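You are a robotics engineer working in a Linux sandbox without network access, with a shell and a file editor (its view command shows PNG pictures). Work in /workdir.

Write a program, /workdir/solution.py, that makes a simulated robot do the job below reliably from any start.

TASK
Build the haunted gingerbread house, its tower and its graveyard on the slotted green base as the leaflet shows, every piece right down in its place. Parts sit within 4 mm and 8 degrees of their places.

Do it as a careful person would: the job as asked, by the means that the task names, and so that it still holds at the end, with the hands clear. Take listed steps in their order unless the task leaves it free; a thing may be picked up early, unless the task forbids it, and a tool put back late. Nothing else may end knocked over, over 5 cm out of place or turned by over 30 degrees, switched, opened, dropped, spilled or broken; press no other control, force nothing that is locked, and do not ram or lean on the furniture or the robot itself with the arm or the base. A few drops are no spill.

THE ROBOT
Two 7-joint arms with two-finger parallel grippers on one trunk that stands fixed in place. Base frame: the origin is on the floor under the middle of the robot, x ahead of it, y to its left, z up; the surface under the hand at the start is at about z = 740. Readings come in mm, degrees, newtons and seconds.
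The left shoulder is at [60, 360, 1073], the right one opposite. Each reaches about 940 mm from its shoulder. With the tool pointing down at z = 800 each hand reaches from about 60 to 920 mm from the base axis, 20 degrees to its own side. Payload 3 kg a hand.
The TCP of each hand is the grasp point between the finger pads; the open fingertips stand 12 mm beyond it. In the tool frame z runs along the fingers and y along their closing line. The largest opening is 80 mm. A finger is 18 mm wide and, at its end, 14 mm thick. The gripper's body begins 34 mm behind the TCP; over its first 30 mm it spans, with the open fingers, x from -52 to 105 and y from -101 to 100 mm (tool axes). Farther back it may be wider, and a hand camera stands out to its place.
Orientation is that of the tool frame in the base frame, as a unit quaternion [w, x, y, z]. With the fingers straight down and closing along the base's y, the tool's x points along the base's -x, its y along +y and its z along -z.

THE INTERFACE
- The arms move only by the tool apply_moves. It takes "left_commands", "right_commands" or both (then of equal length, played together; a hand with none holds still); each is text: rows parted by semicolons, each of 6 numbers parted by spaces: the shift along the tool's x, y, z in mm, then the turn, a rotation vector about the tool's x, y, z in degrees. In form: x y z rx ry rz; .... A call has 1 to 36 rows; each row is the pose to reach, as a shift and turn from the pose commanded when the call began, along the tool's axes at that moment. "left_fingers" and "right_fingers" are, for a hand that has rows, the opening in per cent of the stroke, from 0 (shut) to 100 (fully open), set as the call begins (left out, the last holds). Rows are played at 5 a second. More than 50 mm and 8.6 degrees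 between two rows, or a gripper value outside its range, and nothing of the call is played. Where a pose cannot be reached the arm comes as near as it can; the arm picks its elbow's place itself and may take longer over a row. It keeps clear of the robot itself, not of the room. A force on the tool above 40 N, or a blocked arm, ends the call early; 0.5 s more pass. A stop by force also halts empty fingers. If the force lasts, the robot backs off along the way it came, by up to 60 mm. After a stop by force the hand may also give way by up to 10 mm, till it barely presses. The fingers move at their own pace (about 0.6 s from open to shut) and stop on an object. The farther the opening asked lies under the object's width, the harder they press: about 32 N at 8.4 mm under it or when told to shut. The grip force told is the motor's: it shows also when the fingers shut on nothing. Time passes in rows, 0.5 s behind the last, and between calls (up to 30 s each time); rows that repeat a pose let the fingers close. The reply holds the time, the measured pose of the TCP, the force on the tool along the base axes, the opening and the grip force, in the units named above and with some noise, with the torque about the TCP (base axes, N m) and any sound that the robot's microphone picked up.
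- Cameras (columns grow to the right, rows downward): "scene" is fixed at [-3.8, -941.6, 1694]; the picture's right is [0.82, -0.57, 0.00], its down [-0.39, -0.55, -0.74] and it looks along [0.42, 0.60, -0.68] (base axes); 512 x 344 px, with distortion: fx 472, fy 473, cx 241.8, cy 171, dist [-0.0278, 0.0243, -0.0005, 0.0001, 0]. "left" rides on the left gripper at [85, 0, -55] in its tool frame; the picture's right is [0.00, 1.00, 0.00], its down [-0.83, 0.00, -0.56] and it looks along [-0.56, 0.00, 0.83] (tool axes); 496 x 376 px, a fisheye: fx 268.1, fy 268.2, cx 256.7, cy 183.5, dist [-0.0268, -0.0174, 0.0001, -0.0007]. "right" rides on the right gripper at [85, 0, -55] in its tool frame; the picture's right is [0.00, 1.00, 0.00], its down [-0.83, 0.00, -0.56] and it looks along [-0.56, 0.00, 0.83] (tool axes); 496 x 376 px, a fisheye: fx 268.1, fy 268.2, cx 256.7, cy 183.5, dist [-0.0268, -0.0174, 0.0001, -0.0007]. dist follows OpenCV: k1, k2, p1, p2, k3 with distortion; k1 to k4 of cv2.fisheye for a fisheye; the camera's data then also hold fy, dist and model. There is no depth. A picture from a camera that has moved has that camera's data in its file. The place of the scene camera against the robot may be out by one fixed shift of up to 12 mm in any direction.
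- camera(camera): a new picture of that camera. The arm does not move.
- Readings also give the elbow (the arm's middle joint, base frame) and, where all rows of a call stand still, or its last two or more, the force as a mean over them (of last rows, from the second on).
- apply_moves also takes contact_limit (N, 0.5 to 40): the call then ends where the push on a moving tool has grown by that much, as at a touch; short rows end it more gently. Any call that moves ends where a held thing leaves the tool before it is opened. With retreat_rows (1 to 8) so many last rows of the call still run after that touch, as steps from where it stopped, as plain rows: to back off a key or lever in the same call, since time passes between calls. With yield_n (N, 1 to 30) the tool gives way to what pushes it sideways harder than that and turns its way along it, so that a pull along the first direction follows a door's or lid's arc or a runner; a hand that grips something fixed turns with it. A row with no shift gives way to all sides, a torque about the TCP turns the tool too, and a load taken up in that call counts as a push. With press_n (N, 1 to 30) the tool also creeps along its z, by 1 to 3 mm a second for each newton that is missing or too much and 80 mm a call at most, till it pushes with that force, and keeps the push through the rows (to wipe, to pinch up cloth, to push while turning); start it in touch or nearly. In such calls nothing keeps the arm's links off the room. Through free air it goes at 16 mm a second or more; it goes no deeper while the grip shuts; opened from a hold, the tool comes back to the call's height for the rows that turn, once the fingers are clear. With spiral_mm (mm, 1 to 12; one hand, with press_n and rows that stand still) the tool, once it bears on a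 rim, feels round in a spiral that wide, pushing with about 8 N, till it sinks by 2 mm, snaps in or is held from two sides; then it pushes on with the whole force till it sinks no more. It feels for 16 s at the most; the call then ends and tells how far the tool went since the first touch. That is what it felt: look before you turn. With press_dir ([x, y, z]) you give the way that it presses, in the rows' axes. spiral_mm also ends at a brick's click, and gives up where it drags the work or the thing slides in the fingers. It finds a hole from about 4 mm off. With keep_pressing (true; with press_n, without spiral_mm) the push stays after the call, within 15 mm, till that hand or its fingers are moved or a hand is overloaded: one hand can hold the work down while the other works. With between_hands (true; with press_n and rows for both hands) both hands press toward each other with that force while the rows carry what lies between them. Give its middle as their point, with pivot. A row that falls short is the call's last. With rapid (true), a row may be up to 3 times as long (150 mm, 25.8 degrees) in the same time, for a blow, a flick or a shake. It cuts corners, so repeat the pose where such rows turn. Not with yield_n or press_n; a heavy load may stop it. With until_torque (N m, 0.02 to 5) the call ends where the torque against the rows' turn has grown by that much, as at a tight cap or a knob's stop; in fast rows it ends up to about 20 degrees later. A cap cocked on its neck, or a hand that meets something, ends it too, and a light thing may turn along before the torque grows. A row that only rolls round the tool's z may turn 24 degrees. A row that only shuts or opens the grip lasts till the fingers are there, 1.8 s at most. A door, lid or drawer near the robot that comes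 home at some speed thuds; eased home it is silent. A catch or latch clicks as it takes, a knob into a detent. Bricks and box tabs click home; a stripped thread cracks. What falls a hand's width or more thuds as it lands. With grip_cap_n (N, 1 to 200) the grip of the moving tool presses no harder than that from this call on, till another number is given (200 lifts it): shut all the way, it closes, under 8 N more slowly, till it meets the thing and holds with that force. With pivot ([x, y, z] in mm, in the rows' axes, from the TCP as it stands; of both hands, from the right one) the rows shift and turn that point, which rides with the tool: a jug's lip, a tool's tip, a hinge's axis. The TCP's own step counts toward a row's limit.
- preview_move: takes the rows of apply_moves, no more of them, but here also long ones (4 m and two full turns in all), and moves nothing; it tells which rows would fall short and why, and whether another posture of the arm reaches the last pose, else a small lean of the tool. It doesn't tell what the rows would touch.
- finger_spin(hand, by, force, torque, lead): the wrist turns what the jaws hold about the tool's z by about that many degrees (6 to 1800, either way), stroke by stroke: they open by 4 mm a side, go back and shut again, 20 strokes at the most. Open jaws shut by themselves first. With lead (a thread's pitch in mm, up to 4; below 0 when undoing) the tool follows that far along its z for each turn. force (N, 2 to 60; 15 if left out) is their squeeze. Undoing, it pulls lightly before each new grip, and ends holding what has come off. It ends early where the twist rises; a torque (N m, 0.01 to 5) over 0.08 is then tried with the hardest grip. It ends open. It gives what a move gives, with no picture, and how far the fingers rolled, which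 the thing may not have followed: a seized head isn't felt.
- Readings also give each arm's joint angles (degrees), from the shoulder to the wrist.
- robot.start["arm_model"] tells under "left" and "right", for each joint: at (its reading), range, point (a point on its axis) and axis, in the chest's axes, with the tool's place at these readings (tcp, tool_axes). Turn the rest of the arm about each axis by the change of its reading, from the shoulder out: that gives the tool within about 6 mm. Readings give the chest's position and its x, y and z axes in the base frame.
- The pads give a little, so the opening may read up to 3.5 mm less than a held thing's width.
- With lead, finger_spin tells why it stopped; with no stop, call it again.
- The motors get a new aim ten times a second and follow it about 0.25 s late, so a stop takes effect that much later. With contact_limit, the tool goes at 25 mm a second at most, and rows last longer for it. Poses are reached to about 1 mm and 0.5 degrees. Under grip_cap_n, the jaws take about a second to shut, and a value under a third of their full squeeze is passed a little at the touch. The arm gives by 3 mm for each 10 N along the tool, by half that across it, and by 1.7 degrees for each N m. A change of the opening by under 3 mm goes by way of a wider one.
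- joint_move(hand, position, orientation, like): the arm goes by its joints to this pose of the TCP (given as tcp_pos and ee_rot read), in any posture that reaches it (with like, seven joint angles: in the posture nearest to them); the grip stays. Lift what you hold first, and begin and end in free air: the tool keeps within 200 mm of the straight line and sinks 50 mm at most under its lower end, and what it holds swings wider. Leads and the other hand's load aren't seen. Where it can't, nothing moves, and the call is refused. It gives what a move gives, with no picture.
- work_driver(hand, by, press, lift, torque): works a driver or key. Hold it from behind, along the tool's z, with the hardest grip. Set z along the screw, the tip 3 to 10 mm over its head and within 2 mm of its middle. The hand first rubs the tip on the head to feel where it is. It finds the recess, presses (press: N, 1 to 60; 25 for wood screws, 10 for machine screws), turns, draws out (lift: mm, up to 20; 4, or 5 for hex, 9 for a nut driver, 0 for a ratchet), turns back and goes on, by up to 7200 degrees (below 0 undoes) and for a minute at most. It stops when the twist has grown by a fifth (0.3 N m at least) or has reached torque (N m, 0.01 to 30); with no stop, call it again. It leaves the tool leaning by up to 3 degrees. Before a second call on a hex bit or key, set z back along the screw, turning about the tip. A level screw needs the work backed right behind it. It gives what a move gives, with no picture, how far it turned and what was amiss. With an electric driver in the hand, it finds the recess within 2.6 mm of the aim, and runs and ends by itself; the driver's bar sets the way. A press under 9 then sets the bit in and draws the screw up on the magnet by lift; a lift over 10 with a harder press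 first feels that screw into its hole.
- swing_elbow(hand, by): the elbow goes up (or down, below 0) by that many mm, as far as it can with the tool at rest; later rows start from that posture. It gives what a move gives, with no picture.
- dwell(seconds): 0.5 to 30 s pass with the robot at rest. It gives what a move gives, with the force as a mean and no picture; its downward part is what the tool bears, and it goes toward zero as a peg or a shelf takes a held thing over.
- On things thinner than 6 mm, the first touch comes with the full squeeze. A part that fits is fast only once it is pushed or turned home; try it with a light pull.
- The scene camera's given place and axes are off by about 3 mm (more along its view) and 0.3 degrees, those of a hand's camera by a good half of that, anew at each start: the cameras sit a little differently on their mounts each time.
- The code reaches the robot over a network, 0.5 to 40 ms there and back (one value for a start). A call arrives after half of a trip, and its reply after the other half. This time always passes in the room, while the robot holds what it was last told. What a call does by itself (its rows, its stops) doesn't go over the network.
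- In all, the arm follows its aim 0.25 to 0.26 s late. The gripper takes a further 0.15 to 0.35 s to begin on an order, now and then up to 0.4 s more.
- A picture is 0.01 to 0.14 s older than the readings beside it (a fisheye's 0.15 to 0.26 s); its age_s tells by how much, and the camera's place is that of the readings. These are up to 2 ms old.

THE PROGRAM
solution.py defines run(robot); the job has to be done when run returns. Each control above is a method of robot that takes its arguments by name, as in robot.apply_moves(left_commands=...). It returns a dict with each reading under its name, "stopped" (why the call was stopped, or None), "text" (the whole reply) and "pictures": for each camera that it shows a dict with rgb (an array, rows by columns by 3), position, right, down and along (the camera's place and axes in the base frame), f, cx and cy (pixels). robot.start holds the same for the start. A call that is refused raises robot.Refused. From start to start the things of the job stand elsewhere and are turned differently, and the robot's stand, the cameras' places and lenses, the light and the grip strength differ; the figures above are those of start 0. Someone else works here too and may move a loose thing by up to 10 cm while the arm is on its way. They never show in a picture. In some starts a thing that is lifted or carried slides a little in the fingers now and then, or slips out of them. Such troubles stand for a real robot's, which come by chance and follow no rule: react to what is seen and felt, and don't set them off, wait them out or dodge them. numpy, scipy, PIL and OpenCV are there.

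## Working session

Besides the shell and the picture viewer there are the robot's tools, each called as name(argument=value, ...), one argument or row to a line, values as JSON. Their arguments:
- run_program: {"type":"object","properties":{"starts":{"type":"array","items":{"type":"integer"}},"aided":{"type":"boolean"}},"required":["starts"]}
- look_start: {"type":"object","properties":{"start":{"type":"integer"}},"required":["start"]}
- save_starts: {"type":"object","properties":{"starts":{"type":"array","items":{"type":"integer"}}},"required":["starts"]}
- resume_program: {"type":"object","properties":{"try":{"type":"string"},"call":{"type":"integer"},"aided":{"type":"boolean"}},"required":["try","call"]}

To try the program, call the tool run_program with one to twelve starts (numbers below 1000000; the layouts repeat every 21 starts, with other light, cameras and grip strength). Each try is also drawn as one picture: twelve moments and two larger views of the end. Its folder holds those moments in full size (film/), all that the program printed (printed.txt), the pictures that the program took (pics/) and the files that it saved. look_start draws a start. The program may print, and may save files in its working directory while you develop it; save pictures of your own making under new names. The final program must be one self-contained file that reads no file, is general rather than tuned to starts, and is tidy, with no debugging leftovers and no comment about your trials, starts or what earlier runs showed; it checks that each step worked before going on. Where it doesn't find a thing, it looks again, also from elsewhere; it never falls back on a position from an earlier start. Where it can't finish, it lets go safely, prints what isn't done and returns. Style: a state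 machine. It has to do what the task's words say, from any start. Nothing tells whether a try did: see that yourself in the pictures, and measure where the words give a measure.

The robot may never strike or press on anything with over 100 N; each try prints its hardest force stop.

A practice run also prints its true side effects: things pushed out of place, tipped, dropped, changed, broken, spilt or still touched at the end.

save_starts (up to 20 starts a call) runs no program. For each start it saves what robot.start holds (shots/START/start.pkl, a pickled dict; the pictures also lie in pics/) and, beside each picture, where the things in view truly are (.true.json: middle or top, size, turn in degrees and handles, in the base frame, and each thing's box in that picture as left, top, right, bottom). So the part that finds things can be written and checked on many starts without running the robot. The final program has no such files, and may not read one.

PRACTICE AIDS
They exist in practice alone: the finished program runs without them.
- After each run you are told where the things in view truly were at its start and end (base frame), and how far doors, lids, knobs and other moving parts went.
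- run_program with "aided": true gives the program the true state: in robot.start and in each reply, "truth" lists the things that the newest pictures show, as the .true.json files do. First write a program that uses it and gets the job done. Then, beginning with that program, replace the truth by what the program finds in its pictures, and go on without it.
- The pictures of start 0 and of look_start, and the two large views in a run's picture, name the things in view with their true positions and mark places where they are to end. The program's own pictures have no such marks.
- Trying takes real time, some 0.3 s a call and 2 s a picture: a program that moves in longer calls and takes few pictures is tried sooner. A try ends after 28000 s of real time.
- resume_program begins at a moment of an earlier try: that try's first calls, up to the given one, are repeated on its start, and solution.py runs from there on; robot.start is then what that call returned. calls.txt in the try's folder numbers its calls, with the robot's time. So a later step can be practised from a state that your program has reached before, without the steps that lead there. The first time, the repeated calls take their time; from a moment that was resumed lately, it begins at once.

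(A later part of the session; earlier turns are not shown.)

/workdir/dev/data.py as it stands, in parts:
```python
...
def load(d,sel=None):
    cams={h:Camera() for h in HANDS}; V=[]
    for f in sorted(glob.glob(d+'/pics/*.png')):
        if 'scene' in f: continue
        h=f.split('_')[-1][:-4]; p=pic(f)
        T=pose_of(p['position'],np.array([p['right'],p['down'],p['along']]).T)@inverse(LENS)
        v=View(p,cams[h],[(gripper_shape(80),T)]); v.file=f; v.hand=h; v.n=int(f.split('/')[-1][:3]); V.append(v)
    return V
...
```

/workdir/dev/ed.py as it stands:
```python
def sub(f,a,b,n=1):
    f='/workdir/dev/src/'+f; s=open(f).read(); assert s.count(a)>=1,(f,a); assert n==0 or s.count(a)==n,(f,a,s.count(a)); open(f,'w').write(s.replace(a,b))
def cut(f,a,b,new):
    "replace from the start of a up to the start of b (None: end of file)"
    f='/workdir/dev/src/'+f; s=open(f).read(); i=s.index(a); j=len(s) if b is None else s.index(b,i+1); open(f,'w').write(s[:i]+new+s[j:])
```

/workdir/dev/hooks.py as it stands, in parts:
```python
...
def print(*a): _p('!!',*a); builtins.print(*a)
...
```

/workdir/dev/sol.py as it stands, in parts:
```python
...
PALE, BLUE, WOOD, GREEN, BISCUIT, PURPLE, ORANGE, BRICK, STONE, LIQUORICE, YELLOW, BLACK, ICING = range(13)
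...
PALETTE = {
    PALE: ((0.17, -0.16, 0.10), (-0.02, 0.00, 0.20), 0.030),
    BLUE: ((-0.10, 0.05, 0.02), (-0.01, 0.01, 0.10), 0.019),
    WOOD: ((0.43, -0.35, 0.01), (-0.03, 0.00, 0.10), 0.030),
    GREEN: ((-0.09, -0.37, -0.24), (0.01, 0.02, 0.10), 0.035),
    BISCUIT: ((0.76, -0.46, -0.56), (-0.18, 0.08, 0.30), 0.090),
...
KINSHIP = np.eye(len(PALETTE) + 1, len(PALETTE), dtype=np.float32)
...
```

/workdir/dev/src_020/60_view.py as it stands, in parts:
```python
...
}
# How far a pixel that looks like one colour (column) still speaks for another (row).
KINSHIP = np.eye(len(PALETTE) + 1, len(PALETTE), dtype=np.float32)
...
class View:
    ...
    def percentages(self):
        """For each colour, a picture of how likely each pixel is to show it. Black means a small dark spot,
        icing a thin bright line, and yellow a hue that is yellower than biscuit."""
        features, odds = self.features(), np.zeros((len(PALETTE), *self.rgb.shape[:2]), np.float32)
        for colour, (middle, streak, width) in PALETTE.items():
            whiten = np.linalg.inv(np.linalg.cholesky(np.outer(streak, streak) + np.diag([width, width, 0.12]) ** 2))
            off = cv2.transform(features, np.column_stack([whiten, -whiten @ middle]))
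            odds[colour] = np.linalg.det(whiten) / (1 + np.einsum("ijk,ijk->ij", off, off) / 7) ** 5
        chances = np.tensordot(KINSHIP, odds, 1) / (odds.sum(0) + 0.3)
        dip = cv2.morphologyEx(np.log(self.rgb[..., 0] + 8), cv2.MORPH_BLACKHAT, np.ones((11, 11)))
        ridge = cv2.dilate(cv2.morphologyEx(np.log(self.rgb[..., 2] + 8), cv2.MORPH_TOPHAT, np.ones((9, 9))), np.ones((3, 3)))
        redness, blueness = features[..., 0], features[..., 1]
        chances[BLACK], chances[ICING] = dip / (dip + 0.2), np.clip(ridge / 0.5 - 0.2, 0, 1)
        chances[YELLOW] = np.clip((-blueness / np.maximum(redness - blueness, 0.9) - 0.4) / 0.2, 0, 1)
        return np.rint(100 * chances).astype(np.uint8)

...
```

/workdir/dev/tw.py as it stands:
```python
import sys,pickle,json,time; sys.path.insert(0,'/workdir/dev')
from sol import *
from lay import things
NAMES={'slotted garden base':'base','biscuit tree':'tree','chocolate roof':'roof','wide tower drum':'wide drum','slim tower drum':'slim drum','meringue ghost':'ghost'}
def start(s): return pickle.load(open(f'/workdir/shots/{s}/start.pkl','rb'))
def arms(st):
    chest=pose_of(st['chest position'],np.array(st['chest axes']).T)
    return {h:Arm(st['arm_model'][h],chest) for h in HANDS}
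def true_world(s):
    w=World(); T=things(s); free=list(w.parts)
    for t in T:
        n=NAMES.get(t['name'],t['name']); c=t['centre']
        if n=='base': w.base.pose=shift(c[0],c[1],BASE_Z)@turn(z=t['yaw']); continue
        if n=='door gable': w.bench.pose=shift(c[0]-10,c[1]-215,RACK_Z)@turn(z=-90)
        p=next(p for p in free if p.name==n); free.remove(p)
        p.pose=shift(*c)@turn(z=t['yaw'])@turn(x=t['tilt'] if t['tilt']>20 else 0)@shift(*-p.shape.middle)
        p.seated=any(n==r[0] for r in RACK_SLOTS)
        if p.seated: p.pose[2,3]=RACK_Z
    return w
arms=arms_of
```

View /workdir/dev/a.png

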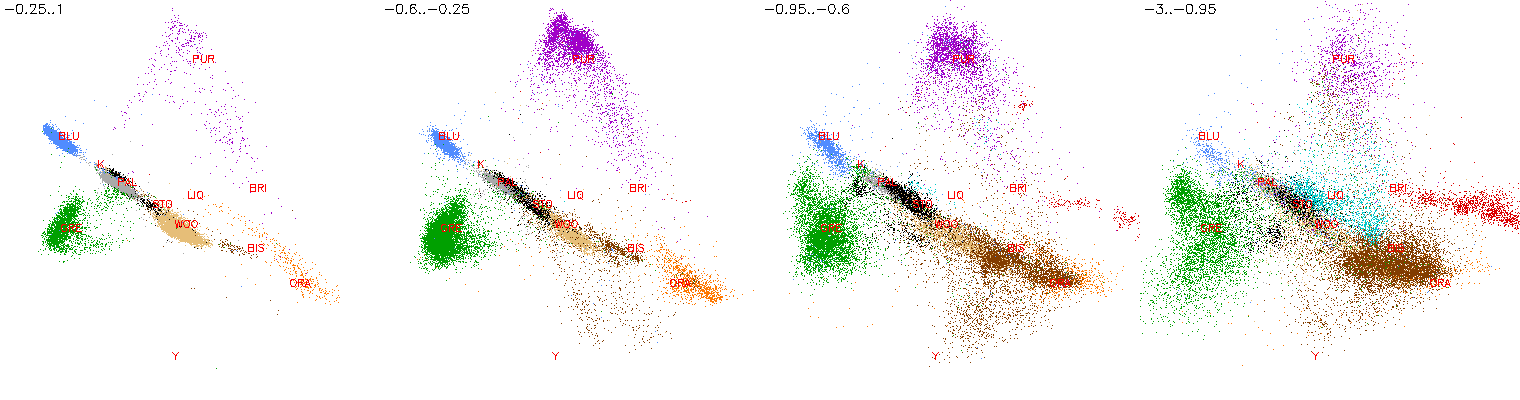

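```bash
cd /workdir/dev; export OMP_NUM_THREADS=1; ls *.py | tr '\n' ' '; cat > pal.py <<'E'
from data import *
D=np.load('lab1.npy').astype(float); names='PALE BLUE WOOD GREEN BISCUIT PURPLE ORANGE BRICK STONE LIQUORICE YELLOW BLACK'.split()
rng=np.random.default_rng(1)
def cov(s,w): return np.outer(s,s)+np.diag([w,w,0.12])**2
def dens(X,m,s,w):
    W=np.linalg.inv(np.linalg.cholesky(cov(s,w))); o=(X-m)@W.T; q=(o*o).sum(1); return np.linalg.det(W)/(1+q/7)**5,q
def em(X,K,seed):
    r=np.random.default_rng(seed); M=X[r.choice(len(X),K)]; C=[(m,np.array([0,0,.15]),.06) for m in M]; P=np.ones(K)/K
    for it in range(40):
        d,q=zip(*[dens(X,*c) for c in C]); d=np.array(d)*P[:,None]; tot=d.sum(0)+0.03; R=d/tot; U=R*10/(7+np.array(q)); C=[]
        for r_,u in zip(R,U):
            m=u@X/u.sum(); S=((X-m).T*u)@(X-m)/r_.sum(); w=np.sqrt(np.linalg.eigvalsh(S[:2,:2])[0])
            for _ in range(6):
                sc=np.array([w,w,.12]); e,V=np.linalg.eigh(S/np.outer(sc,sc)); s=V[:,-1]*np.sqrt(max(e[-1]-1,0))*sc
                w=np.sqrt(max((np.trace(S[:2,:2])-s[:2]@s[:2])/2,0.016**2))
            C.append((m,s*np.sign(s[2]+1e-9),w))
        P=R.sum(1)/R.sum()
    return np.log(sum(dens(X,*c)[0] for c in C)/K+0.03).mean(),C,P
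NEW={}
for c,K in zip(range(10),(3,2,3,4,3,3,2,2,4,2)):
    X=D[D[:,3]==c,:3]; X=X[X[:,2]>-2.2]
    b=((X[:,2]+3)/0.3).astype(int); wt=np.bincount(b)[b]**-0.55; X=X[rng.choice(len(X),8000,p=wt/wt.sum())]
    l,C,P=max((em(X,K,s) for s in range(6)),key=lambda t:t[0])
    NEW[c]=sorted([(tuple(m.round(2).tolist()),tuple((s.round(2)+0).tolist()),round(float(w)*1.15,3)) for m,s,w in C],key=lambda t:-t[0][2]); print(names[c],NEW[c],P.round(2))
OLD={c:[v] for c,v in PALETTE.items()}; NEW[10]=OLD[10]; NEW[11]=OLD[11]
for nm,Pal in (('old',OLD),('new',NEW)):
    O=np.array([np.mean([dens(D[:,:3],*map(np.array,v))[0] for v in Pal[c]],0) for c in range(12)]); CH=KINSHIP@O/(O.sum(0)+0.3)
    print(nm)
    for c in range(10):
        m=D[:,3]==c; o=[CH[c,m&(D[:,2]>lo)&(D[:,2]<=hi)].mean() if (m&(D[:,2]>lo)&(D[:,2]<=hi)).any() else 0 for lo,hi in ((-0.25,1),(-0.6,-0.25),(-0.95,-0.6),(-3,-0.95))]
        f=[(names[k][:3],round(CH[c,D[:,3]==k].mean(),2).item()) for k in range(10) if KINSHIP[c,k]==0 and CH[c,D[:,3]==k].mean()>0.025]
        print(' ',names[c][:5],np.round(o,2),f)
pickle.dump(NEW,open('pal.pkl','wb'))
E
python pal.py; cat p2m.out | tail -3
```

```text
basemap.py bench.py build.py c1.py c2.py cal.py cam.py col1.py col2.py data.py dims.py drops.py e.py e1.py ed.py exp1.py exp2.py face.py feas.py gm.py held.py hooks.py lab.py lay.py lay2.py leaf.py mk.py ml.py mv.py nw.py p1.py p2.py p2m.py p3.py p4.py pal.py probe.py probe2.py probe3.py probe4.py q1.py res.py roof.py rp.py rt.py s1.py s2.py s3.py sheet.py snap.py sol.py t.py t1.py t2.py top.py tw.py unroll.py v1.py v2.py why.py x1.py x2.py PALE [((0.18, -0.16, 0.07), (0.04, -0.02, 0.01), 0.018), ((0.15, -0.14, -0.1), (-0.02, 0.0, 0.44), 0.019), ((0.19, -0.17, -0.16), (-0.05, 0.02, 0.42), 0.018)] [0.3  0.36 0.34]
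BLUE [((-0.1, 0.05, 0.02), (-0.03, 0.02, 0.14), 0.018), ((-0.01, -0.02, -0.75), (-0.11, 0.08, 0.25), 0.028)] [0.2 0.8]
WOOD [((0.46, -0.37, 0.09), (-0.04, 0.02, 0.09), 0.018), ((0.49, -0.37, -0.34), (-0.11, 0.08, 0.3), 0.022), ((0.39, -0.31, -1.01), (-0.03, 0.01, 0.36), 0.135)] [0.3  0.51 0.2 ]
GREEN [((0.17, -0.18, 0.3), (-0.02, 0.02, 0.04), 0.026), ((-0.09, -0.37, -0.25), (0.02, 0.05, 0.08), 0.03), ((-0.04, -0.4, -0.53), (0.03, 0.04, 0.27), 0.07), ((-0.04, -0.34, -1.17), (0.03, 0.1, 0.42), 0.158)] [0.09 0.37 0.29 0.26]
BISCUIT [((0.51, -0.34, -0.12), (-0.2, 0.11, 0.16), 0.018), ((0.68, -0.49, -0.95), (-0.04, -0.05, 0.37), 0.158), ((0.83, -0.54, -1.11), (0.12, -0.02, 0.22), 0.043)] [0.55 0.23 0.22]
PURPLE [((0.52, 0.08, 0.0), (-0.21, 0.01, 0.32), 0.131), ((0.51, 0.5, -0.38), (-0.04, 0.03, 0.04), 0.038), ((0.54, 0.39, -0.73), (-0.05, 0.01, 0.39), 0.121)] [0.31 0.49 0.19]
ORANGE [((0.98, -0.54, -0.15), (-0.13, 0.1, 0.14), 0.032), ((0.98, -0.56, -0.79), (0.05, -0.03, 0.29), 0.129)] [0.6 0.4]
BRICK [((0.44, 0.08, -0.53), (-0.19, -0.16, 0.64), 0.231), ((1.17, -0.27, -1.11), (-0.12, 0.03, 0.01), 0.033)] [0.34 0.66]
STONE [((0.34, -0.27, -0.1), (-0.08, 0.05, 0.12), 0.018), ((0.2, -0.14, -0.24), (-0.04, 0.03, 0.41), 0.018), ((0.31, -0.22, -0.67), (-0.05, 0.04, 0.09), 0.018), ((0.31, -0.28, -1.24), (-0.09, 0.02, 0.3), 0.108)] [0.23 0.27 0.25 0.24]
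LIQUORICE [((0.39, -0.2, -1.21), (-0.01, -0.03, 0.48), 0.054), ((0.6, -0.23, -1.54), (0.03, 0.03, 0.29), 0.136)] [0.62 0.38]
old
  PALE [0.98 0.75 0.19 0.02] [('WOO', 0.09), ('GRE', 0.06), ('BIS', 0.1)]
  BLUE [0.97 0.83 0.25 0.  ] []
  WOOD [0.85 0.29 0.02 0.  ] [('STO', 0.05)]
  GREEN [0.82 0.89 0.55 0.09] []
  BISCU [0.49 0.68 0.77 0.53] [('WOO', 0.14), ('PUR', 0.06), ('STO', 0.04), ('LIQ', 0.07)]
  PURPL [0.81 0.92 0.78 0.25] [('BRI', 0.03)]
  ORANG [0.91 0.93 0.67 0.32] [('WOO', 0.08), ('BRI', 0.05)]
  BRICK [0.05 0.17 0.7  0.91] [('WOO', 0.09), ('PUR', 0.09), ('ORA', 0.12), ('STO', 0.05), ('LIQ', 0.11)]
  STONE [0.83 0.71 0.22 0.03] [('WOO', 0.09), ('GRE', 0.06), ('BIS', 0.1)]
  LIQUO [0.   0.21 0.77 0.89] [('PAL', 0.04), ('BLU', 0.03), ('WOO', 0.04), ('GRE', 0.1), ('BIS', 0.24), ('PUR', 0.07), ('STO', 0.36)]
new
  PALE [0.86 0.88 0.68 0.27] [('WOO', 0.09), ('GRE', 0.04), ('BIS', 0.05), ('LIQ', 0.08)]
  BLUE [0.97 0.88 0.68 0.17] []
  WOOD [0.85 0.65 0.47 0.21] [('BIS', 0.16), ('STO', 0.12), ('LIQ', 0.07)]
  GREEN [0.9  0.94 0.79 0.63] [('PAL', 0.08), ('STO', 0.03)]
  BISCU [0.6  0.61 0.6  0.71] [('PAL', 0.03), ('WOO', 0.09), ('PUR', 0.06), ('STO', 0.04), ('LIQ', 0.12)]
  PURPL [0.86 0.92 0.8  0.55] [('BRI', 0.04)]
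  ORANG [0.94 0.92 0.8  0.64] [('WOO', 0.05), ('BRI', 0.03), ('LIQ', 0.06)]
  BRICK [0.14 0.2  0.77 0.93] [('WOO', 0.06), ('PUR', 0.1), ('ORA', 0.08), ('STO', 0.03), ('LIQ', 0.09)]
  STONE [0.74 0.73 0.7  0.38] [('WOO', 0.09), ('GRE', 0.04), ('BIS', 0.05), ('LIQ', 0.08)]
  LIQUO [0.01 0.28 0.59 0.71] [('GRE', 0.03), ('BIS', 0.06), ('PUR', 0.07), ('STO', 0.11)]
20 36s **NONE pumpkin grav:r5
4 42s shut spir:r1lie shut pump:r1 pump:r3 grav:r5
8 40s ghos:r20>lie98 ghos:r12>bench ghos:r1 grav:r5
```

```bash
cd /workdir/dev; export OMP_NUM_THREADS=1; python - <<'E'
from ed import *
sub('60_view.py','''# How far a pixel that''','''# The same for the colours in shade, where they take on some of the colour of what is around them.
SHADED = [
    (PALE, (0.16, -0.15, -0.65), (-0.02, 0.00, 0.30), 0.035),
    (BLUE, (-0.05, 0.00, -0.65), (-0.06, 0.04, 0.28), 0.030),
    (WOOD, (0.50, -0.38, -0.45), (-0.08, 0.05, 0.25), 0.030),
    (WOOD, (0.42, -0.35, -0.95), (0.03, -0.01, 0.30), 0.060),
    (GREEN, (-0.08, -0.40, -0.85), (0.02, 0.07, 0.40), 0.080),
    (BISCUIT, (0.80, -0.53, -1.15), (0.15, -0.02, 0.20), 0.085),
    (PURPLE, (0.58, 0.26, -0.95), (-0.04, 0.10, 0.35), 0.120),
    (ORANGE, (1.08, -0.60, -0.65), (-0.03, 0.02, 0.20), 0.070),
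    (BRICK, (1.15, -0.26, -1.15), (-0.12, 0.03, 0.20), 0.080),
    (STONE, (0.29, -0.22, -0.75), (-0.03, 0.03, 0.25), 0.040),
    (STONE, (0.19, -0.31, -1.00), (-0.02, 0.03, 0.28), 0.065),
]
# How far a pixel that''')
sub('60_view.py','''        for colour, (middle, streak, width) in PALETTE.items():
''','''        for colour, middle, streak, width in [(colour, *lit) for colour, lit in PALETTE.items()] + SHADED:
''')
sub('60_view.py','odds[colour] = np.linalg.det','odds[colour] += np.linalg.det')
E
python build.py; cat > t.py <<'E'
exec(open('pal.py').read().split('NEW={}')[0])
NEW={c:[v]+[s[1:] for s in SHADED if s[0]==c] for c,v in PALETTE.items()}
O=np.array([np.sum([dens(D[:,:3],*map(np.array,v))[0] for v in NEW[c]],0) for c in range(12)]); CH=KINSHIP@O/(O.sum(0)+0.3)
for c in range(10):
    m=D[:,3]==c; o=[CH[c,m&(D[:,2]>lo)&(D[:,2]<=hi)].mean() if (m&(D[:,2]>lo)&(D[:,2]<=hi)).any() else 0 for lo,hi in ((-0.25,1),(-0.6,-0.25),(-0.95,-0.6),(-3,-0.95))]
    f=[(names[k][:3],round(CH[c,D[:,3]==k].mean(),2).item()) for k in range(10) if KINSHIP[c,k]==0 and CH[c,D[:,3]==k].mean()>0.025]
    print(' ',names[c][:5],np.round(o,2),f)
E
python t.py; cat gm.py ml.py; cat s3.py | head -30; cat p2m.out | tail -2
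```

```text
  PALE [0.98 0.9  0.79 0.51] [('WOO', 0.07), ('GRE', 0.09), ('BIS', 0.07), ('LIQ', 0.11)]
  BLUE [0.97 0.88 0.69 0.2 ] []
  WOOD [0.88 0.69 0.61 0.31] [('BIS', 0.17), ('STO', 0.16), ('LIQ', 0.11)]
  GREEN [0.84 0.92 0.79 0.59] []
  BISCU [0.46 0.6  0.62 0.74] [('WOO', 0.09), ('PUR', 0.04), ('LIQ', 0.14)]
  PURPL [0.81 0.94 0.93 0.8 ] [('BRI', 0.06), ('LIQ', 0.11)]
  ORANG [0.91 0.93 0.75 0.47] [('WOO', 0.05), ('LIQ', 0.06)]
  BRICK [0.02 0.18 0.72 0.96] [('WOO', 0.06), ('PUR', 0.05), ('ORA', 0.1), ('LIQ', 0.12)]
  STONE [0.77 0.79 0.76 0.58] [('WOO', 0.07), ('GRE', 0.09), ('BIS', 0.07), ('LIQ', 0.11)]
  LIQUO [0.   0.08 0.37 0.53] [('GRE', 0.03), ('BIS', 0.06), ('PUR', 0.03), ('STO', 0.06)]
import re,sys,glob,numpy as np
for f in sorted(glob.glob(f'/workdir/runs/{sys.argv[1]}*/dbg.txt')):
    print(f.split('/')[-2])
    for l in open(f):
        m=re.match(r'\s+(follow_ground|find_ground) (base|bench) p(\d+) (\w+) (\[.*?\])(.*)',l)
        if m and (np.abs(eval(m[5])).max()>1.2 or m[4]=='False'): print('  ',m[1][:4],m[2],m[3],m[4],[eval(m[5])[i] for i in (0,1,5)],m[6])
import re,sys,glob,numpy as np
for f in sorted(glob.glob(f'/workdir/runs/{sys.argv[1]}*/dbg.txt')):
    ml=None; n=0; ok=0; sp=0; out=[]
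    for l in open(f):
        m=re.match(r'\s+measure_load (.*) p(\d+) (\w+) (\[.*?\]) e(\S+) n(\d+)',l)
        if m: ml=(m[1],m[2],np.array(eval(m[4])),m[5]); spi=''
        if 'spiral' in l: spi='spiral'
        m=re.match(r'\s+release (\[.*?\])',l)
        if m and ml:
            r=np.array(eval(m[1])); n+=1; sp+=bool(spi)
            if np.abs(ml[2][:3]).max()>2.5 or np.abs(ml[2][3:]).max()>4 or spi: out.append(f"{ml[0][:6]} p{ml[1]} {ml[2].round().astype(int).tolist()} e{ml[3]} {spi} rel {r[:3].round().astype(int).tolist()}".replace(', ',','))
            ml=None
    print(f.split('/')[-2],n,'inserts',sp,'spirals'); print('   '+'\n   '.join(out))
from data import *
LOOSE=['roof','spire','wide drum','slim drum','chimney','pumpkin','ghost']
def stage(s):
    V=survey(s); w=World(); cams=[V[0].camera,V[1].camera]
    S=Search(V,w,w.base); w.base.pose=S.best(S.seeds(1)).pose
    G=[level_guess(w.base,w.base.pose)]; fit(V,G,w.seen(),(5,3,2,1.5,1.5),cams); w.base.pose=G[0].pose
    for t in (w.bench,w.leaflet):
        S=Search(V,w,t); f=S.best(S.seeds(1 if t is w.bench else 3)); t.pose=f.pose; t.f=f
    free=list(w.parts)
    for n,x,y in RACK_SLOTS:
        p=next(p for p in free if p.name==n); free.remove(p); p.pose=w.bench.pose@shift(x,y); p.seated=True
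    return V,w
if __name__=='__main__':
  ims=[]; R={}
  for s in range(int(sys.argv[1]),int(sys.argv[2])):
    t0=time.time(); V,w=stage(s); tw=true_world(s%21); out=[f"L{100*w.leaflet.f.worth:.0f}"]; t1=time.time()
    for n in LOOSE:
        t=next(p for p in w.parts if p.name==n); tr=next(p for p in tw.parts if p.name==n)
        S=Search(V,w,t); F=sorted([f for sd in S.seeds(5 if n=='ghost' else 3) for f in S.sightings(sd)],key=lambda f:-f.worth)
        f=F[0]; t.pose=f.pose; t.seated=f.seated
        g=next((g for g in F if np.linalg.norm(carry(g.pose,t.shape.middle)-t.middle)>20),None)
        d=f"{np.linalg.norm(t.middle-tr.middle):.0f}" if tr.pose is not None else ''
        out.append(f"{n[:4]} {d} t{angle_between(t.pose[:3,2],UP):.0f}{'S' if f.seated else ''} w{100*f.worth:.0f}{'' if t.kind.marks is None else 'm%.0f'%(100*f.marked)}"+(f"/{100*g.worth:.0f}" if g else ''))
        v=V[(S.best_views(t.middle)+[0])[0]]; ims.append(text(crop(v,t,w.seen(),130),str(s)))
    print(s,f'{t1-t0:.0f}+{time.time()-t1:.0f}s',' | '.join(out),flush=True)
    pickle.dump(([v.camera.mount for v in V[:2]],[(t.pose,t.seated) for t in [w.base,w.bench,w.leaflet]+w.parts]),open(f'/tmp/w{s}.pkl','wb'))
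  grid(ims,14,sys.argv[3])
4 42s shut spir:r1lie shut pump:r1 pump:r3 grav:r5
8 40s ghos:r20>lie98 ghos:r12>bench ghos:r1 grav:r5
```

```bash
cd /workdir/dev; wc src/*.py; cat src/10_geom.py src/20_kit.py
```

```text
   231   1204   9434 src/10_geom.py
   223   1572  10921 src/20_kit.py
   190   1409  10454 src/30_arm.py
   246   1451  12398 src/40_world.py
   230   1450  11998 src/45_plan.py
   190   1006   9558 src/50_body.py
   372   2416  19869 src/60_view.py
   238   1576  12959 src/70_search.py
   282   1821  15522 src/80_eyes.py
   340   1622  15664 src/90_builder.py
  2542  15527 128777 total
"""Builds the haunted gingerbread house on its slotted base, in the order of the leaflet.

Every part is modelled as a few convex solids. The models are fitted to the hand cameras'
pictures, grasps are chosen against them, and a state machine (class Builder) takes each part
from where it is seen to its place. Lengths are in mm, angles in degrees, poses are 4x4 matrices.
"""
from collections import Counter
from copy import deepcopy
from dataclasses import dataclass, field, replace
from enum import Enum, auto
from functools import cache, cached_property, lru_cache, partial
from itertools import product

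import cv2
import numpy as np
from scipy.sparse.csgraph import dijkstra
from scipy.spatial import ConvexHull
from scipy.spatial.distance import cdist
from scipy.spatial.transform import Rotation

# ----------------------------------------------------------------------------------------------
# Geometry
# ----------------------------------------------------------------------------------------------

UP = np.array([0.0, 0.0, 1.0])


def pose_of(place=(0, 0, 0), rotation=np.eye(3)):
    pose = np.eye(4)
    pose[:3, :3], pose[:3, 3] = rotation, place
    return pose


def shift(x=0.0, y=0.0, z=0.0):
    return pose_of((x, y, z))


def turn(x=0.0, y=0.0, z=0.0):
    """The turn by a rotation vector, as a pose."""
    return pose_of(rotation=Rotation.from_rotvec([x, y, z], degrees=True).as_matrix())


def inverse(pose):
    return np.linalg.inv(pose)


def carry(pose, points):
    """The points, given in the frame of the pose (or of each pose), in the frame outside it."""
    place = pose[:3, 3] if pose.ndim == 2 else pose[..., None, :3, 3]
    return points @ np.swapaxes(pose[..., :3, :3], -1, -2) + place


def unit(vectors):
    return vectors / np.maximum(np.linalg.norm(vectors, axis=-1, keepdims=True), 1e-9)


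def dot(a, b):
    return (a * b).sum(-1)


def rotation_vector(rotation):
    return Rotation.from_matrix(rotation).as_rotvec(degrees=True)


def angle_between(a, b):
    return np.degrees(np.arccos(np.clip(dot(unit(a), unit(b)), -1, 1)))


def yaw_of(pose):
    return np.degrees(np.arctan2(pose[1, 0], pose[0, 0]))


def apart(a, b):
    """The distance and the angle between two poses."""
    return np.linalg.norm(a[:3, 3] - b[:3, 3]), np.linalg.norm(rotation_vector(a[:3, :3].T @ b[:3, :3]))


def along_line(a, b, spacing):
    """Points spread evenly between a and b, and the length that each stands for."""
    length = np.linalg.norm(b - a)
    count = max(1, round(length / spacing))
    return a + np.outer((np.arange(count) + 0.5) / count, b - a), length / count


# A point on an edge: its direction, the normals of the two faces, and the way into the material.
EDGE = np.dtype([("at", float, 3), ("along", float, 3), ("one", float, 3), ("other", float, 3),
                 ("inward", float, 3), ("length", float), ("colour", int)])
# A point on a face.
SPOT = np.dtype([("at", float, 3), ("normal", float, 3), ("area", float), ("colour", int)])


def edge_points(a, b, one, other, inward, colour, spacing):
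    points, length = along_line(a, b, spacing)
    return [(p, unit(b - a), one, other, unit(inward), length, colour) for p in points]


class Solid:
    """A convex piece of one colour."""

    def __init__(self, corners, colour, spacing=3.5):
        hull = ConvexHull(np.array(corners, float))
        self.colour, self.corners = colour, hull.points[hull.vertices]
        self.planes = np.unique(hull.equations.round(4), axis=0)
        edges, spots = [], []
        for i, triangle in enumerate(hull.simplices):
            normal = hull.equations[i, :3]
            for k, j in enumerate(hull.neighbors[i]):
                beside = hull.equations[j, :3]
                if j > i and normal @ beside < 0.9999:
                    a, b = hull.points[np.delete(triangle, k)]
                    edges += edge_points(a, b, normal, beside, -normal - beside, colour, spacing)
            a, b, c = hull.points[triangle]
            area = np.linalg.norm(np.cross(b - a, c - a)) / 2
            count = max(1, round(area / (1.6 * spacing) ** 2))
            for n in range(count):
                u, v = np.sqrt((n + 0.5) / count), (0.5 + 0.618 * n) % 1
                spots.append((a + u * (b - a + v * (c - b)), normal, area / count, colour))
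        self.edges, self.spots = np.array(edges, EDGE), np.array(spots, SPOT)

    def outside(self, points):
        """How far the points lie outside the solid (below zero: inside)."""
        return (points @ self.planes[:, :3].T + self.planes[:, 3]).max(-1)

    def entry(self, eye, rays):
        """How far each ray from the eye runs until it enters the solid (inf if it misses)."""
        slope = rays @ self.planes[:, :3].T
        reach = -(eye @ self.planes[:, :3].T + self.planes[:, 3]) / np.where(slope == 0, 1e-12, slope)
        enter = np.where(slope < 0, reach, 0).max(1)
        return np.where(enter < np.where(slope >= 0, reach, np.inf).min(1), enter, np.inf)


def block(x, y, z, colour, spacing=3.5):
    return Solid(list(product(x, y, z)), colour, spacing)


def square(width, z, colour):
    return block((-width / 2, width / 2), (-width / 2, width / 2), z, colour)


def plate(outline, thickness, colour):
    """A flat piece with this outline in x and z."""
    return Solid([(x, y, z) for x, z in outline for y in (-thickness / 2, thickness / 2)], colour)


def circle(radius, count=20):
    angles = np.linspace(0, 2 * np.pi, count, endpoint=False)
    return radius * np.column_stack([np.cos(angles), np.sin(angles)])


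def lathe(profile, colour):
    """A round piece about z with this profile of radius and height."""
    return Solid([(x, y, z) for radius, z in profile for x, y in circle(radius)], colour)


def rectangle(width, depth):
    return np.array([(-1, -1), (1, -1), (1, 1), (-1, 1)]) * (width / 2, depth / 2)


def slab(x, y, z, rounding, colour):
    """A level board with rounded corners."""
    ring = circle(rounding, 12)
    inner = product((x[0] + rounding, x[1] - rounding), (y[0] + rounding, y[1] - rounding))
    return Solid([(u, v, w) for corner in inner for u, v in ring + corner for w in z], colour, 9)


def rim(outline, middle, colour):
    """The edge points of a level outline that has this colour around it."""
    corners = np.column_stack([outline, np.zeros(len(outline))]) + middle
    edges = []
    for a, b in zip(corners, np.roll(corners, -1, 0)):
        edges += edge_points(a, b, UP, -UP, np.cross(b - a, UP), colour, 6.0)
    return np.array(edges, EDGE)


def piping(outline, colour):
    """The points of a raised line that runs round this outline in x and z on both faces of a panel."""
    edges = []
    for side in (-1, 1):
        corners, face = np.array([(x, 4 * side, z) for x, z in outline], float), np.array([0.0, side, 0])
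        for a, b in zip(corners, np.roll(corners, -1, 0)):
            edges += edge_points(a, b, face, -face, np.cross(b - a, face) - face, colour, 4.5)
    return np.array(edges, EDGE)


class Shape:
    """Convex solids that move as one, and rims drawn on them."""

    def __init__(self, solids, rims=()):
        self.solids = solids
        self.corners = np.concatenate([s.corners for s in solids])
        self.middle = (self.corners.min(0) + self.corners.max(0)) / 2
        self.radius = np.linalg.norm(self.corners - self.middle, axis=1).max()
        edges, spots = np.concatenate([s.edges for s in solids]), np.concatenate([s.spots for s in solids])
        self.spots = spots[self.outside(spots["at"] + 0.3 * spots["normal"]) > 0]
        self.edges = np.concatenate([edges, *rims])
        self.skin = np.concatenate([self.corners, edges["at"], self.spots["at"]])

    def outside(self, points):
        return np.min([s.outside(points) for s in self.solids], axis=0)

    def entry(self, pose, eye, rays):
        """How far each ray runs until it meets the shape at this pose."""
        eye, rays = carry(inverse(pose), eye), rays @ pose[:3, :3]
        reach = np.full(len(rays), np.inf)
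        near = np.linalg.norm(np.cross(rays, self.middle - eye), axis=1) < self.radius
        if near.any():
            reach[near] = np.min([s.entry(eye, rays[near]) for s in self.solids], axis=0)
        return reach

    def outline(self, pose, eye):
        """The edge points of the shape at this pose that the eye sees against something else."""
        eye, edges = carry(inverse(pose), eye), self.edges
        sight = unit(edges["at"] - eye)
        keep = dot(sight, edges["one"]) * dot(sight, edges["other"]) < 0
        edges, sight = edges[keep], sight[keep]
        outward = np.cross(sight, edges["along"])
        edges["length"] *= np.linalg.norm(outward, axis=1)
        outward = -unit(outward) * np.sign(dot(outward, edges["inward"]))[:, None]
        flat = dot(edges["one"], edges["other"]) < -0.999
        beside, reach = unit(edges["at"] + 0.7 * outward - eye), np.linalg.norm(edges["at"] - eye, axis=1)
        keep = np.ones(len(edges), bool)
        for solid in self.solids:
            met = solid.entry(eye, beside)
            hidden = np.where(edges["colour"] == solid.colour, met < np.inf, met < reach + 1)
            keep &= np.where(flat, met > reach - 6, ~hidden)
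        edges = edges[keep]
        edges["at"], edges["along"] = carry(pose, edges["at"]), edges["along"] @ pose[:3, :3].T
        edges["inward"] = -outward[keep] @ pose[:3, :3].T
        return edges


# ----------------------------------------------------------------------------------------------
# The kit. A part's frame has z up and its origin where the part's tab or peg meets its body.
# ----------------------------------------------------------------------------------------------

PALE, BLUE, WOOD, GREEN, BISCUIT, PURPLE, ORANGE, BRICK, STONE, LIQUORICE, YELLOW, BLACK, ICING = range(13)

TABLE_Z, RACK_Z, BASE_Z = 740.0, 764.5, 768.0
PEG, PANEL, PLAY = 9.5, 7.0, 1.0


@dataclass(eq=False)
class Kind:
    """A sort of part.
    holds: places for the pads, as (middle, heading of the closing line, its slant, cost).
    peg: the length of its tab, or the sort of its peg.
    sides: in how many headings it has the same form; faces: in how many it also looks the same.
    rests: the tilts at which it can rest. marks: spots of colour that tell how it is turned."""
    name: str
    shape: Shape
    holds: list
    peg: object = None
    sides: int = 2
    faces: int = 2
    rests: tuple = (0, 90)
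    marks: np.ndarray = None

    def twist(self, steps):
        return turn(z=360 * steps / self.sides)

    def fits(self, peg):
        """Whether it can stand in the slot or hole that is made for this tab or peg."""
        if all(isinstance(length, (int, float)) for length in (peg, self.peg)):
            return peg >= self.peg
        return peg is not None and peg == self.peg


ACROSS, ALONG, ROUND = 0, 90, 24


def tab(length, colour):
    return block((-length / 2, length / 2), (-PANEL / 2, PANEL / 2), (-PEG, 0), colour)


def round_peg(colour):
    return lathe([(6.0, -PEG), (6.9, 1 - PEG), (6.9, 0)], colour)


def marks(colour, *places):
    """Spots of this colour at these (place, normal)."""
    return np.array([(place, normal, 1, colour) for place, normal in places], SPOT)


def face_holds(*places):
    """Holds across a panel's thickness at these (x, z, cost) and at their mirror images."""
    return [((side * x, 0, z), ACROSS, 0, cost) for x, z, cost in places for side in {1, -1 if x else 1}]


def middle_holds(heading, *places):
    """Holds on a part's axis at these (z, cost)."""
    return [((0, 0, z), heading, 0, cost) for z, cost in places]


def gable(name, tab_length):
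    wall = plate([(-45, 0), (45, 0), (45, 59.5), (0, 104.5), (-45, 59.5)], PANEL, BISCUIT)
    holds = face_holds((0, 84, 0), (0, 91, 0.2), (12, 76, 0.1), (23, 65, 0.1), (34, 52, 0.3), (34, 32, 0.5))
    holds += [((side * 15.2, 0, 77.5), ALONG, side * 22.5, 5) for side in (-1, 1)]
    icing = piping([(-42, 4), (42, 4), (42, 58), (0, 100), (-42, 58)], ICING)
    return Kind(name, Shape([wall, tab(tab_length, BISCUIT)], [icing]), holds, tab_length)


def side_wall():
    wall = block((-30.5, 30.5), (-PANEL / 2, PANEL / 2), (0, 58), BISCUIT)
    holds = face_holds((0, 47, 0), (0, 53, 0.2), (20, 48, 0.2), (23, 53, 0.4))
    holds += middle_holds(ALONG, (47, 0.2), (53, 0.3), (32, 0.2))
    icing = piping([(-27.5, 4), (27.5, 4), (27.5, 55), (-27.5, 55)], ICING)
    return Kind("side wall", Shape([wall, tab(40, BISCUIT)], [icing]), holds, 40)


def fence():
    solids = [tab(56, STONE), block((-36.5, 36.5), (-PANEL / 2, PANEL / 2), (0, 7), STONE),
              block((-36.5, 36.5), (-PANEL / 2, PANEL / 2), (14.5, 19), STONE)]
    solids += [plate([(x - 3.5, 7), (x + 3.5, 7), (x + 3.5, 23), (x, 28.5), (x - 3.5, 23)], PANEL, STONE)
               for x in range(-33, 34, 11)]
    holds = face_holds((0, 14, 0), (0, 20, 0.2), (11, 16, 0.1), (22, 16, 0.2), (27.5, 19, 0.4))
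    return Kind("fence", Shape(solids), holds + middle_holds(ALONG, (15, 0.8), (19, 0.9)), 56)


def gravestone():
    head = [(x, 22 + z) for x, z in circle(13, 16) if z > -1] + [(-13, 0), (13, 0)]
    holds = face_holds((0, 20, 0), (0, 27, 0.1), (6, 23, 0.2), (8, 27, 0.3))
    holds += middle_holds(ALONG, (18, 0.1), (25, 0.3))
    return Kind("gravestone", Shape([plate(head, PANEL, STONE), tab(16, STONE)]), holds, 16)


def tree():
    solids = [tab(21.5, LIQUORICE), block((-12.5, 12.5), (-PANEL / 2, PANEL / 2), (0, 6), LIQUORICE),
              plate([(-5, 6), (5, 6), (4.2, 79), (0, 82), (-4.2, 79)], PANEL, LIQUORICE)]
    for side in (-1, 1):
        for a, b, radius in (((0, 32), (18, 44), 3), ((18, 44), (20, 58), 3),
                             ((0, 62), (12, 73), 2.6), ((12, 73), (13.5, 87), 2.6)):
            ends = [(side * (x + u), z + v) for x, z in (a, b) for u, v in circle(radius, 8)]
            solids.append(plate(ends, PANEL, LIQUORICE))
    holds = face_holds((0, 68, 0), (0, 75, 0.2), (0, 58, 0.2)) + middle_holds(ALONG, (81, 0.7), (55, 0.5))
    return Kind("tree", Shape(solids), holds, 21.5)


def roof():
    slopes = [plate([(0, 51), (0, 58.2), (side * 58.2, 0), (side * 51, 0)], 91.5, PURPLE) for side in (-1, 1)]
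    holds = middle_holds(ACROSS, (68, 0.1), (71, 0.2)) + middle_holds(ALONG, (63, 0), (67, 0.1))
    holds += [((45, y, 9.6), ALONG, 135, 3) for y in (-33, 0, 33)]
    return Kind("roof", Shape(slopes + [square(22, (48, 72.4), PURPLE)]), holds)


def drum(name, radius, height, window_z):
    body = lathe([(radius, 0), (radius, height)], BISCUIT)
    holds = middle_holds(ACROSS, (height - 22, 0), (height - 13, 0.05), (height - 6, 0.3))

    def around(headings, *heights):
        normals = [turn(z=heading)[:3, 0] for heading in headings]
        return [(radius * normal + z * UP, normal) for normal in normals for z in heights]

    across = [heading + 57 * aside / radius for heading in range(0, 360, 90) for aside in range(-4, 5, 2)]
    windows, ring = around(across, window_z - 5, window_z + 4), around(range(0, 360, 9), height - 1.3)
    looks = np.concatenate([marks(YELLOW, *windows), marks(ICING, *ring)])
    return Kind(name, Shape([body, round_peg(BISCUIT)]), holds, "round", ROUND, 4, (0, 90, 180), looks)


def spire():
    solids = [lathe([(20.3, 0), (21.2, 5), (19.3, 11), (15, 18), (9.2, 26)], PURPLE),
              lathe([(9.2, 26), (0.8, 48.4)], PURPLE), round_peg(PURPLE)]
    return Kind("spire", Shape(solids), middle_holds(ACROSS, (7, 0), (11, 0.1)), "round", ROUND, ROUND, (0, 31, 116))


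def chimney():
    cap = [(x, y, z) for width, z in ((21.6, 19.7), (21.6, 23), (19.6, 24.5)) for x, y in rectangle(width, width)]
    solids = [square(12, (-PEG, 0), BRICK), square(18, (0, 19.7), BRICK), Solid(cap, PALE)]
    return Kind("chimney", Shape(solids), middle_holds(ACROSS, (17, 0), (22, 0.1)), "square", 4, 4, (0, 84, 180))


def pumpkin():
    solids = [lathe([(8, 0), (12.7, 4), (14.3, 9), (14.2, 13), (12.4, 18), (7, 21)], ORANGE), round_peg(ORANGE),
              square(3.4, (20.5, 27), ORANGE)]
    holds = middle_holds(ACROSS, (12, 0), (15, 0.2))
    return Kind("pumpkin", Shape(solids), holds, "round", ROUND, ROUND, (0, 58, 145), marks(BLACK, ((0, 0, 23), UP)))


def ghost():
    body = lathe([(14.4, 0), (13.2, 12), (11.7, 22), (9.8, 29), (7.4, 34), (4.4, 37), (1, 38.8)], PALE)
    holds = middle_holds(ACROSS, (13, 0), (19, 0.1), (24, 0.4))
    face = marks(BLACK, ((-4.3, -10.1, 27.3), (-0.4, -0.9, 0.2)), ((4.3, -10.1, 27.3), (0.4, -0.9, 0.2)),
                 ((0, -12.2, 20.3), (0, -1, 0.1)))
    return Kind("ghost", Shape([body, round_peg(PALE)]), holds, "round", ROUND, 1, (0, 98), face)


KINDS = {kind.name: kind for kind in (
    side_wall(), gable("window gable", 70), gable("door gable", 50), roof(), drum("wide drum", 20, 52, 22),
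    drum("slim drum", 16, 40, 19), spire(), chimney(), pumpkin(), ghost(), tree(), gravestone(), fence())}


@dataclass(eq=False)
class Place:
    """Where a part may be put: its pose on the base, on the bench or on the part named. The leaflet's
    places have the number of their step and, once it is there, their part. Where there is no
    socket, the part just lies."""
    step: int
    kind: str
    pose: np.ndarray
    on: str = "base"
    socket: bool = True
    part: object = None


def leaflet_places():
    return [Place(2, "side wall", shift(16.5, 30) @ turn(z=90)), Place(2, "side wall", shift(-66.5, 30) @ turn(z=90)),
            Place(2, "window gable", shift(-25, 65)), Place(3, "door gable", shift(-25, -5)),
            Place(4, "roof", shift(-25, 30, 53.2)),
            Place(5, "wide drum", shift(72, 42)), Place(5, "slim drum", shift(z=52), "wide drum"),
            Place(6, "spire", shift(z=40), "slim drum"), Place(6, "chimney", shift(z=72.6), "roof"),
            Place(7, "pumpkin", shift(-66, -40)), Place(7, "ghost", shift(-108, -34)),
            Place(7, "tree", shift(-110, 40)),
            Place(8, "gravestone", shift(32, -36)), Place(8, "gravestone", shift(70, -36)),
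            Place(8, "gravestone", shift(108, -36)),
            Place(9, "fence", shift(-90, -76)), Place(9, "fence", shift(70, -76))]


def base_shape():
    """The green base, with its origin in the middle of its top."""
    slots = [(-25, 65, 70, PANEL), (-25, -5, 50, PANEL), (-66.5, 30, PANEL, 40), (16.5, 30, PANEL, 40),
             (-110, 40, 22, PANEL), (32, -36, 16, PANEL), (70, -36, 16, PANEL), (108, -36, 16, PANEL),
             (-90, -76, 56, PANEL), (70, -76, 56, PANEL)]
    rims = [rim(rectangle(w + PLAY, d + PLAY), (x, y, 0), GREEN) for x, y, w, d in slots]
    rims += [rim(circle(7.7, 12), (x, y, 0), GREEN) for x, y in ((72, 42), (-108, -34), (-66, -40))]
    rims += [rim(rectangle(23.1, 10.6), (-25 + 2 * (-1) ** n, -20 - 15 * n, 0.6), GREEN) for n in range(5)]
    return Shape([slab((-142, 142), (-92, 92), (-16, 0), 8, GREEN)], rims)


# The bench is the mat with its two racks; its origin is the mat's middle, level with the racks' tops.
RACK_SLOTS = [("window gable", -215, 100), ("tree", -320, 100), ("door gable", -215, 10), ("side wall", -320, 10),
              ("side wall", -215, -45), ("fence", -320, -45), ("fence", -215, -100),
              ("gravestone", 195, -112), ("gravestone", 253, -112), ("gravestone", 311, -112)]
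RACK_HOLES = [("wide drum", 195, 0), ("slim drum", 265, 0), ("spire", 335, 0), ("pumpkin", 195, -60), ("ghost", 265, -60),
              ("chimney", 335, -60)]


def bench_shape():
    slabs = [slab((-387, 387), (-162, 162), (-24.5, -12.5), 5, BLUE),
             slab((-365, -164), (-122, 122), (-12.5, 0), 6, WOOD), slab((165, 365), (-130, 30), (-12.5, 0), 6, WOOD)]
    return Shape(slabs, [rim(rectangle(13, 13) if name == "chimney" else circle(7.7, 12), (x, y, 0), WOOD)
                         for name, x, y in RACK_HOLES])


def leaflet_shape():
    """The leaning sheet and its green view from above, with the origin in the middle of its foot."""
    lean = shift(z=2) @ turn(x=-28.5)
    boxes = ((((-210, 210), (0, 3), (0, 299)), PALE), (((73, 179), (-1.5, 0), (12, 80)), GREEN),
             (((95, 137), (-2, -1.5), (41, 74)), PURPLE))
    return Shape([Solid(carry(lean, np.array(list(product(*box)), float)), colour, 9) for box, colour in boxes])


BASE, BENCH, LEAFLET = base_shape(), bench_shape(), leaflet_shape()
PATH = Shape([block((-39, -11), (-86, -14), (0, 0.6), PALE, 100)])
```

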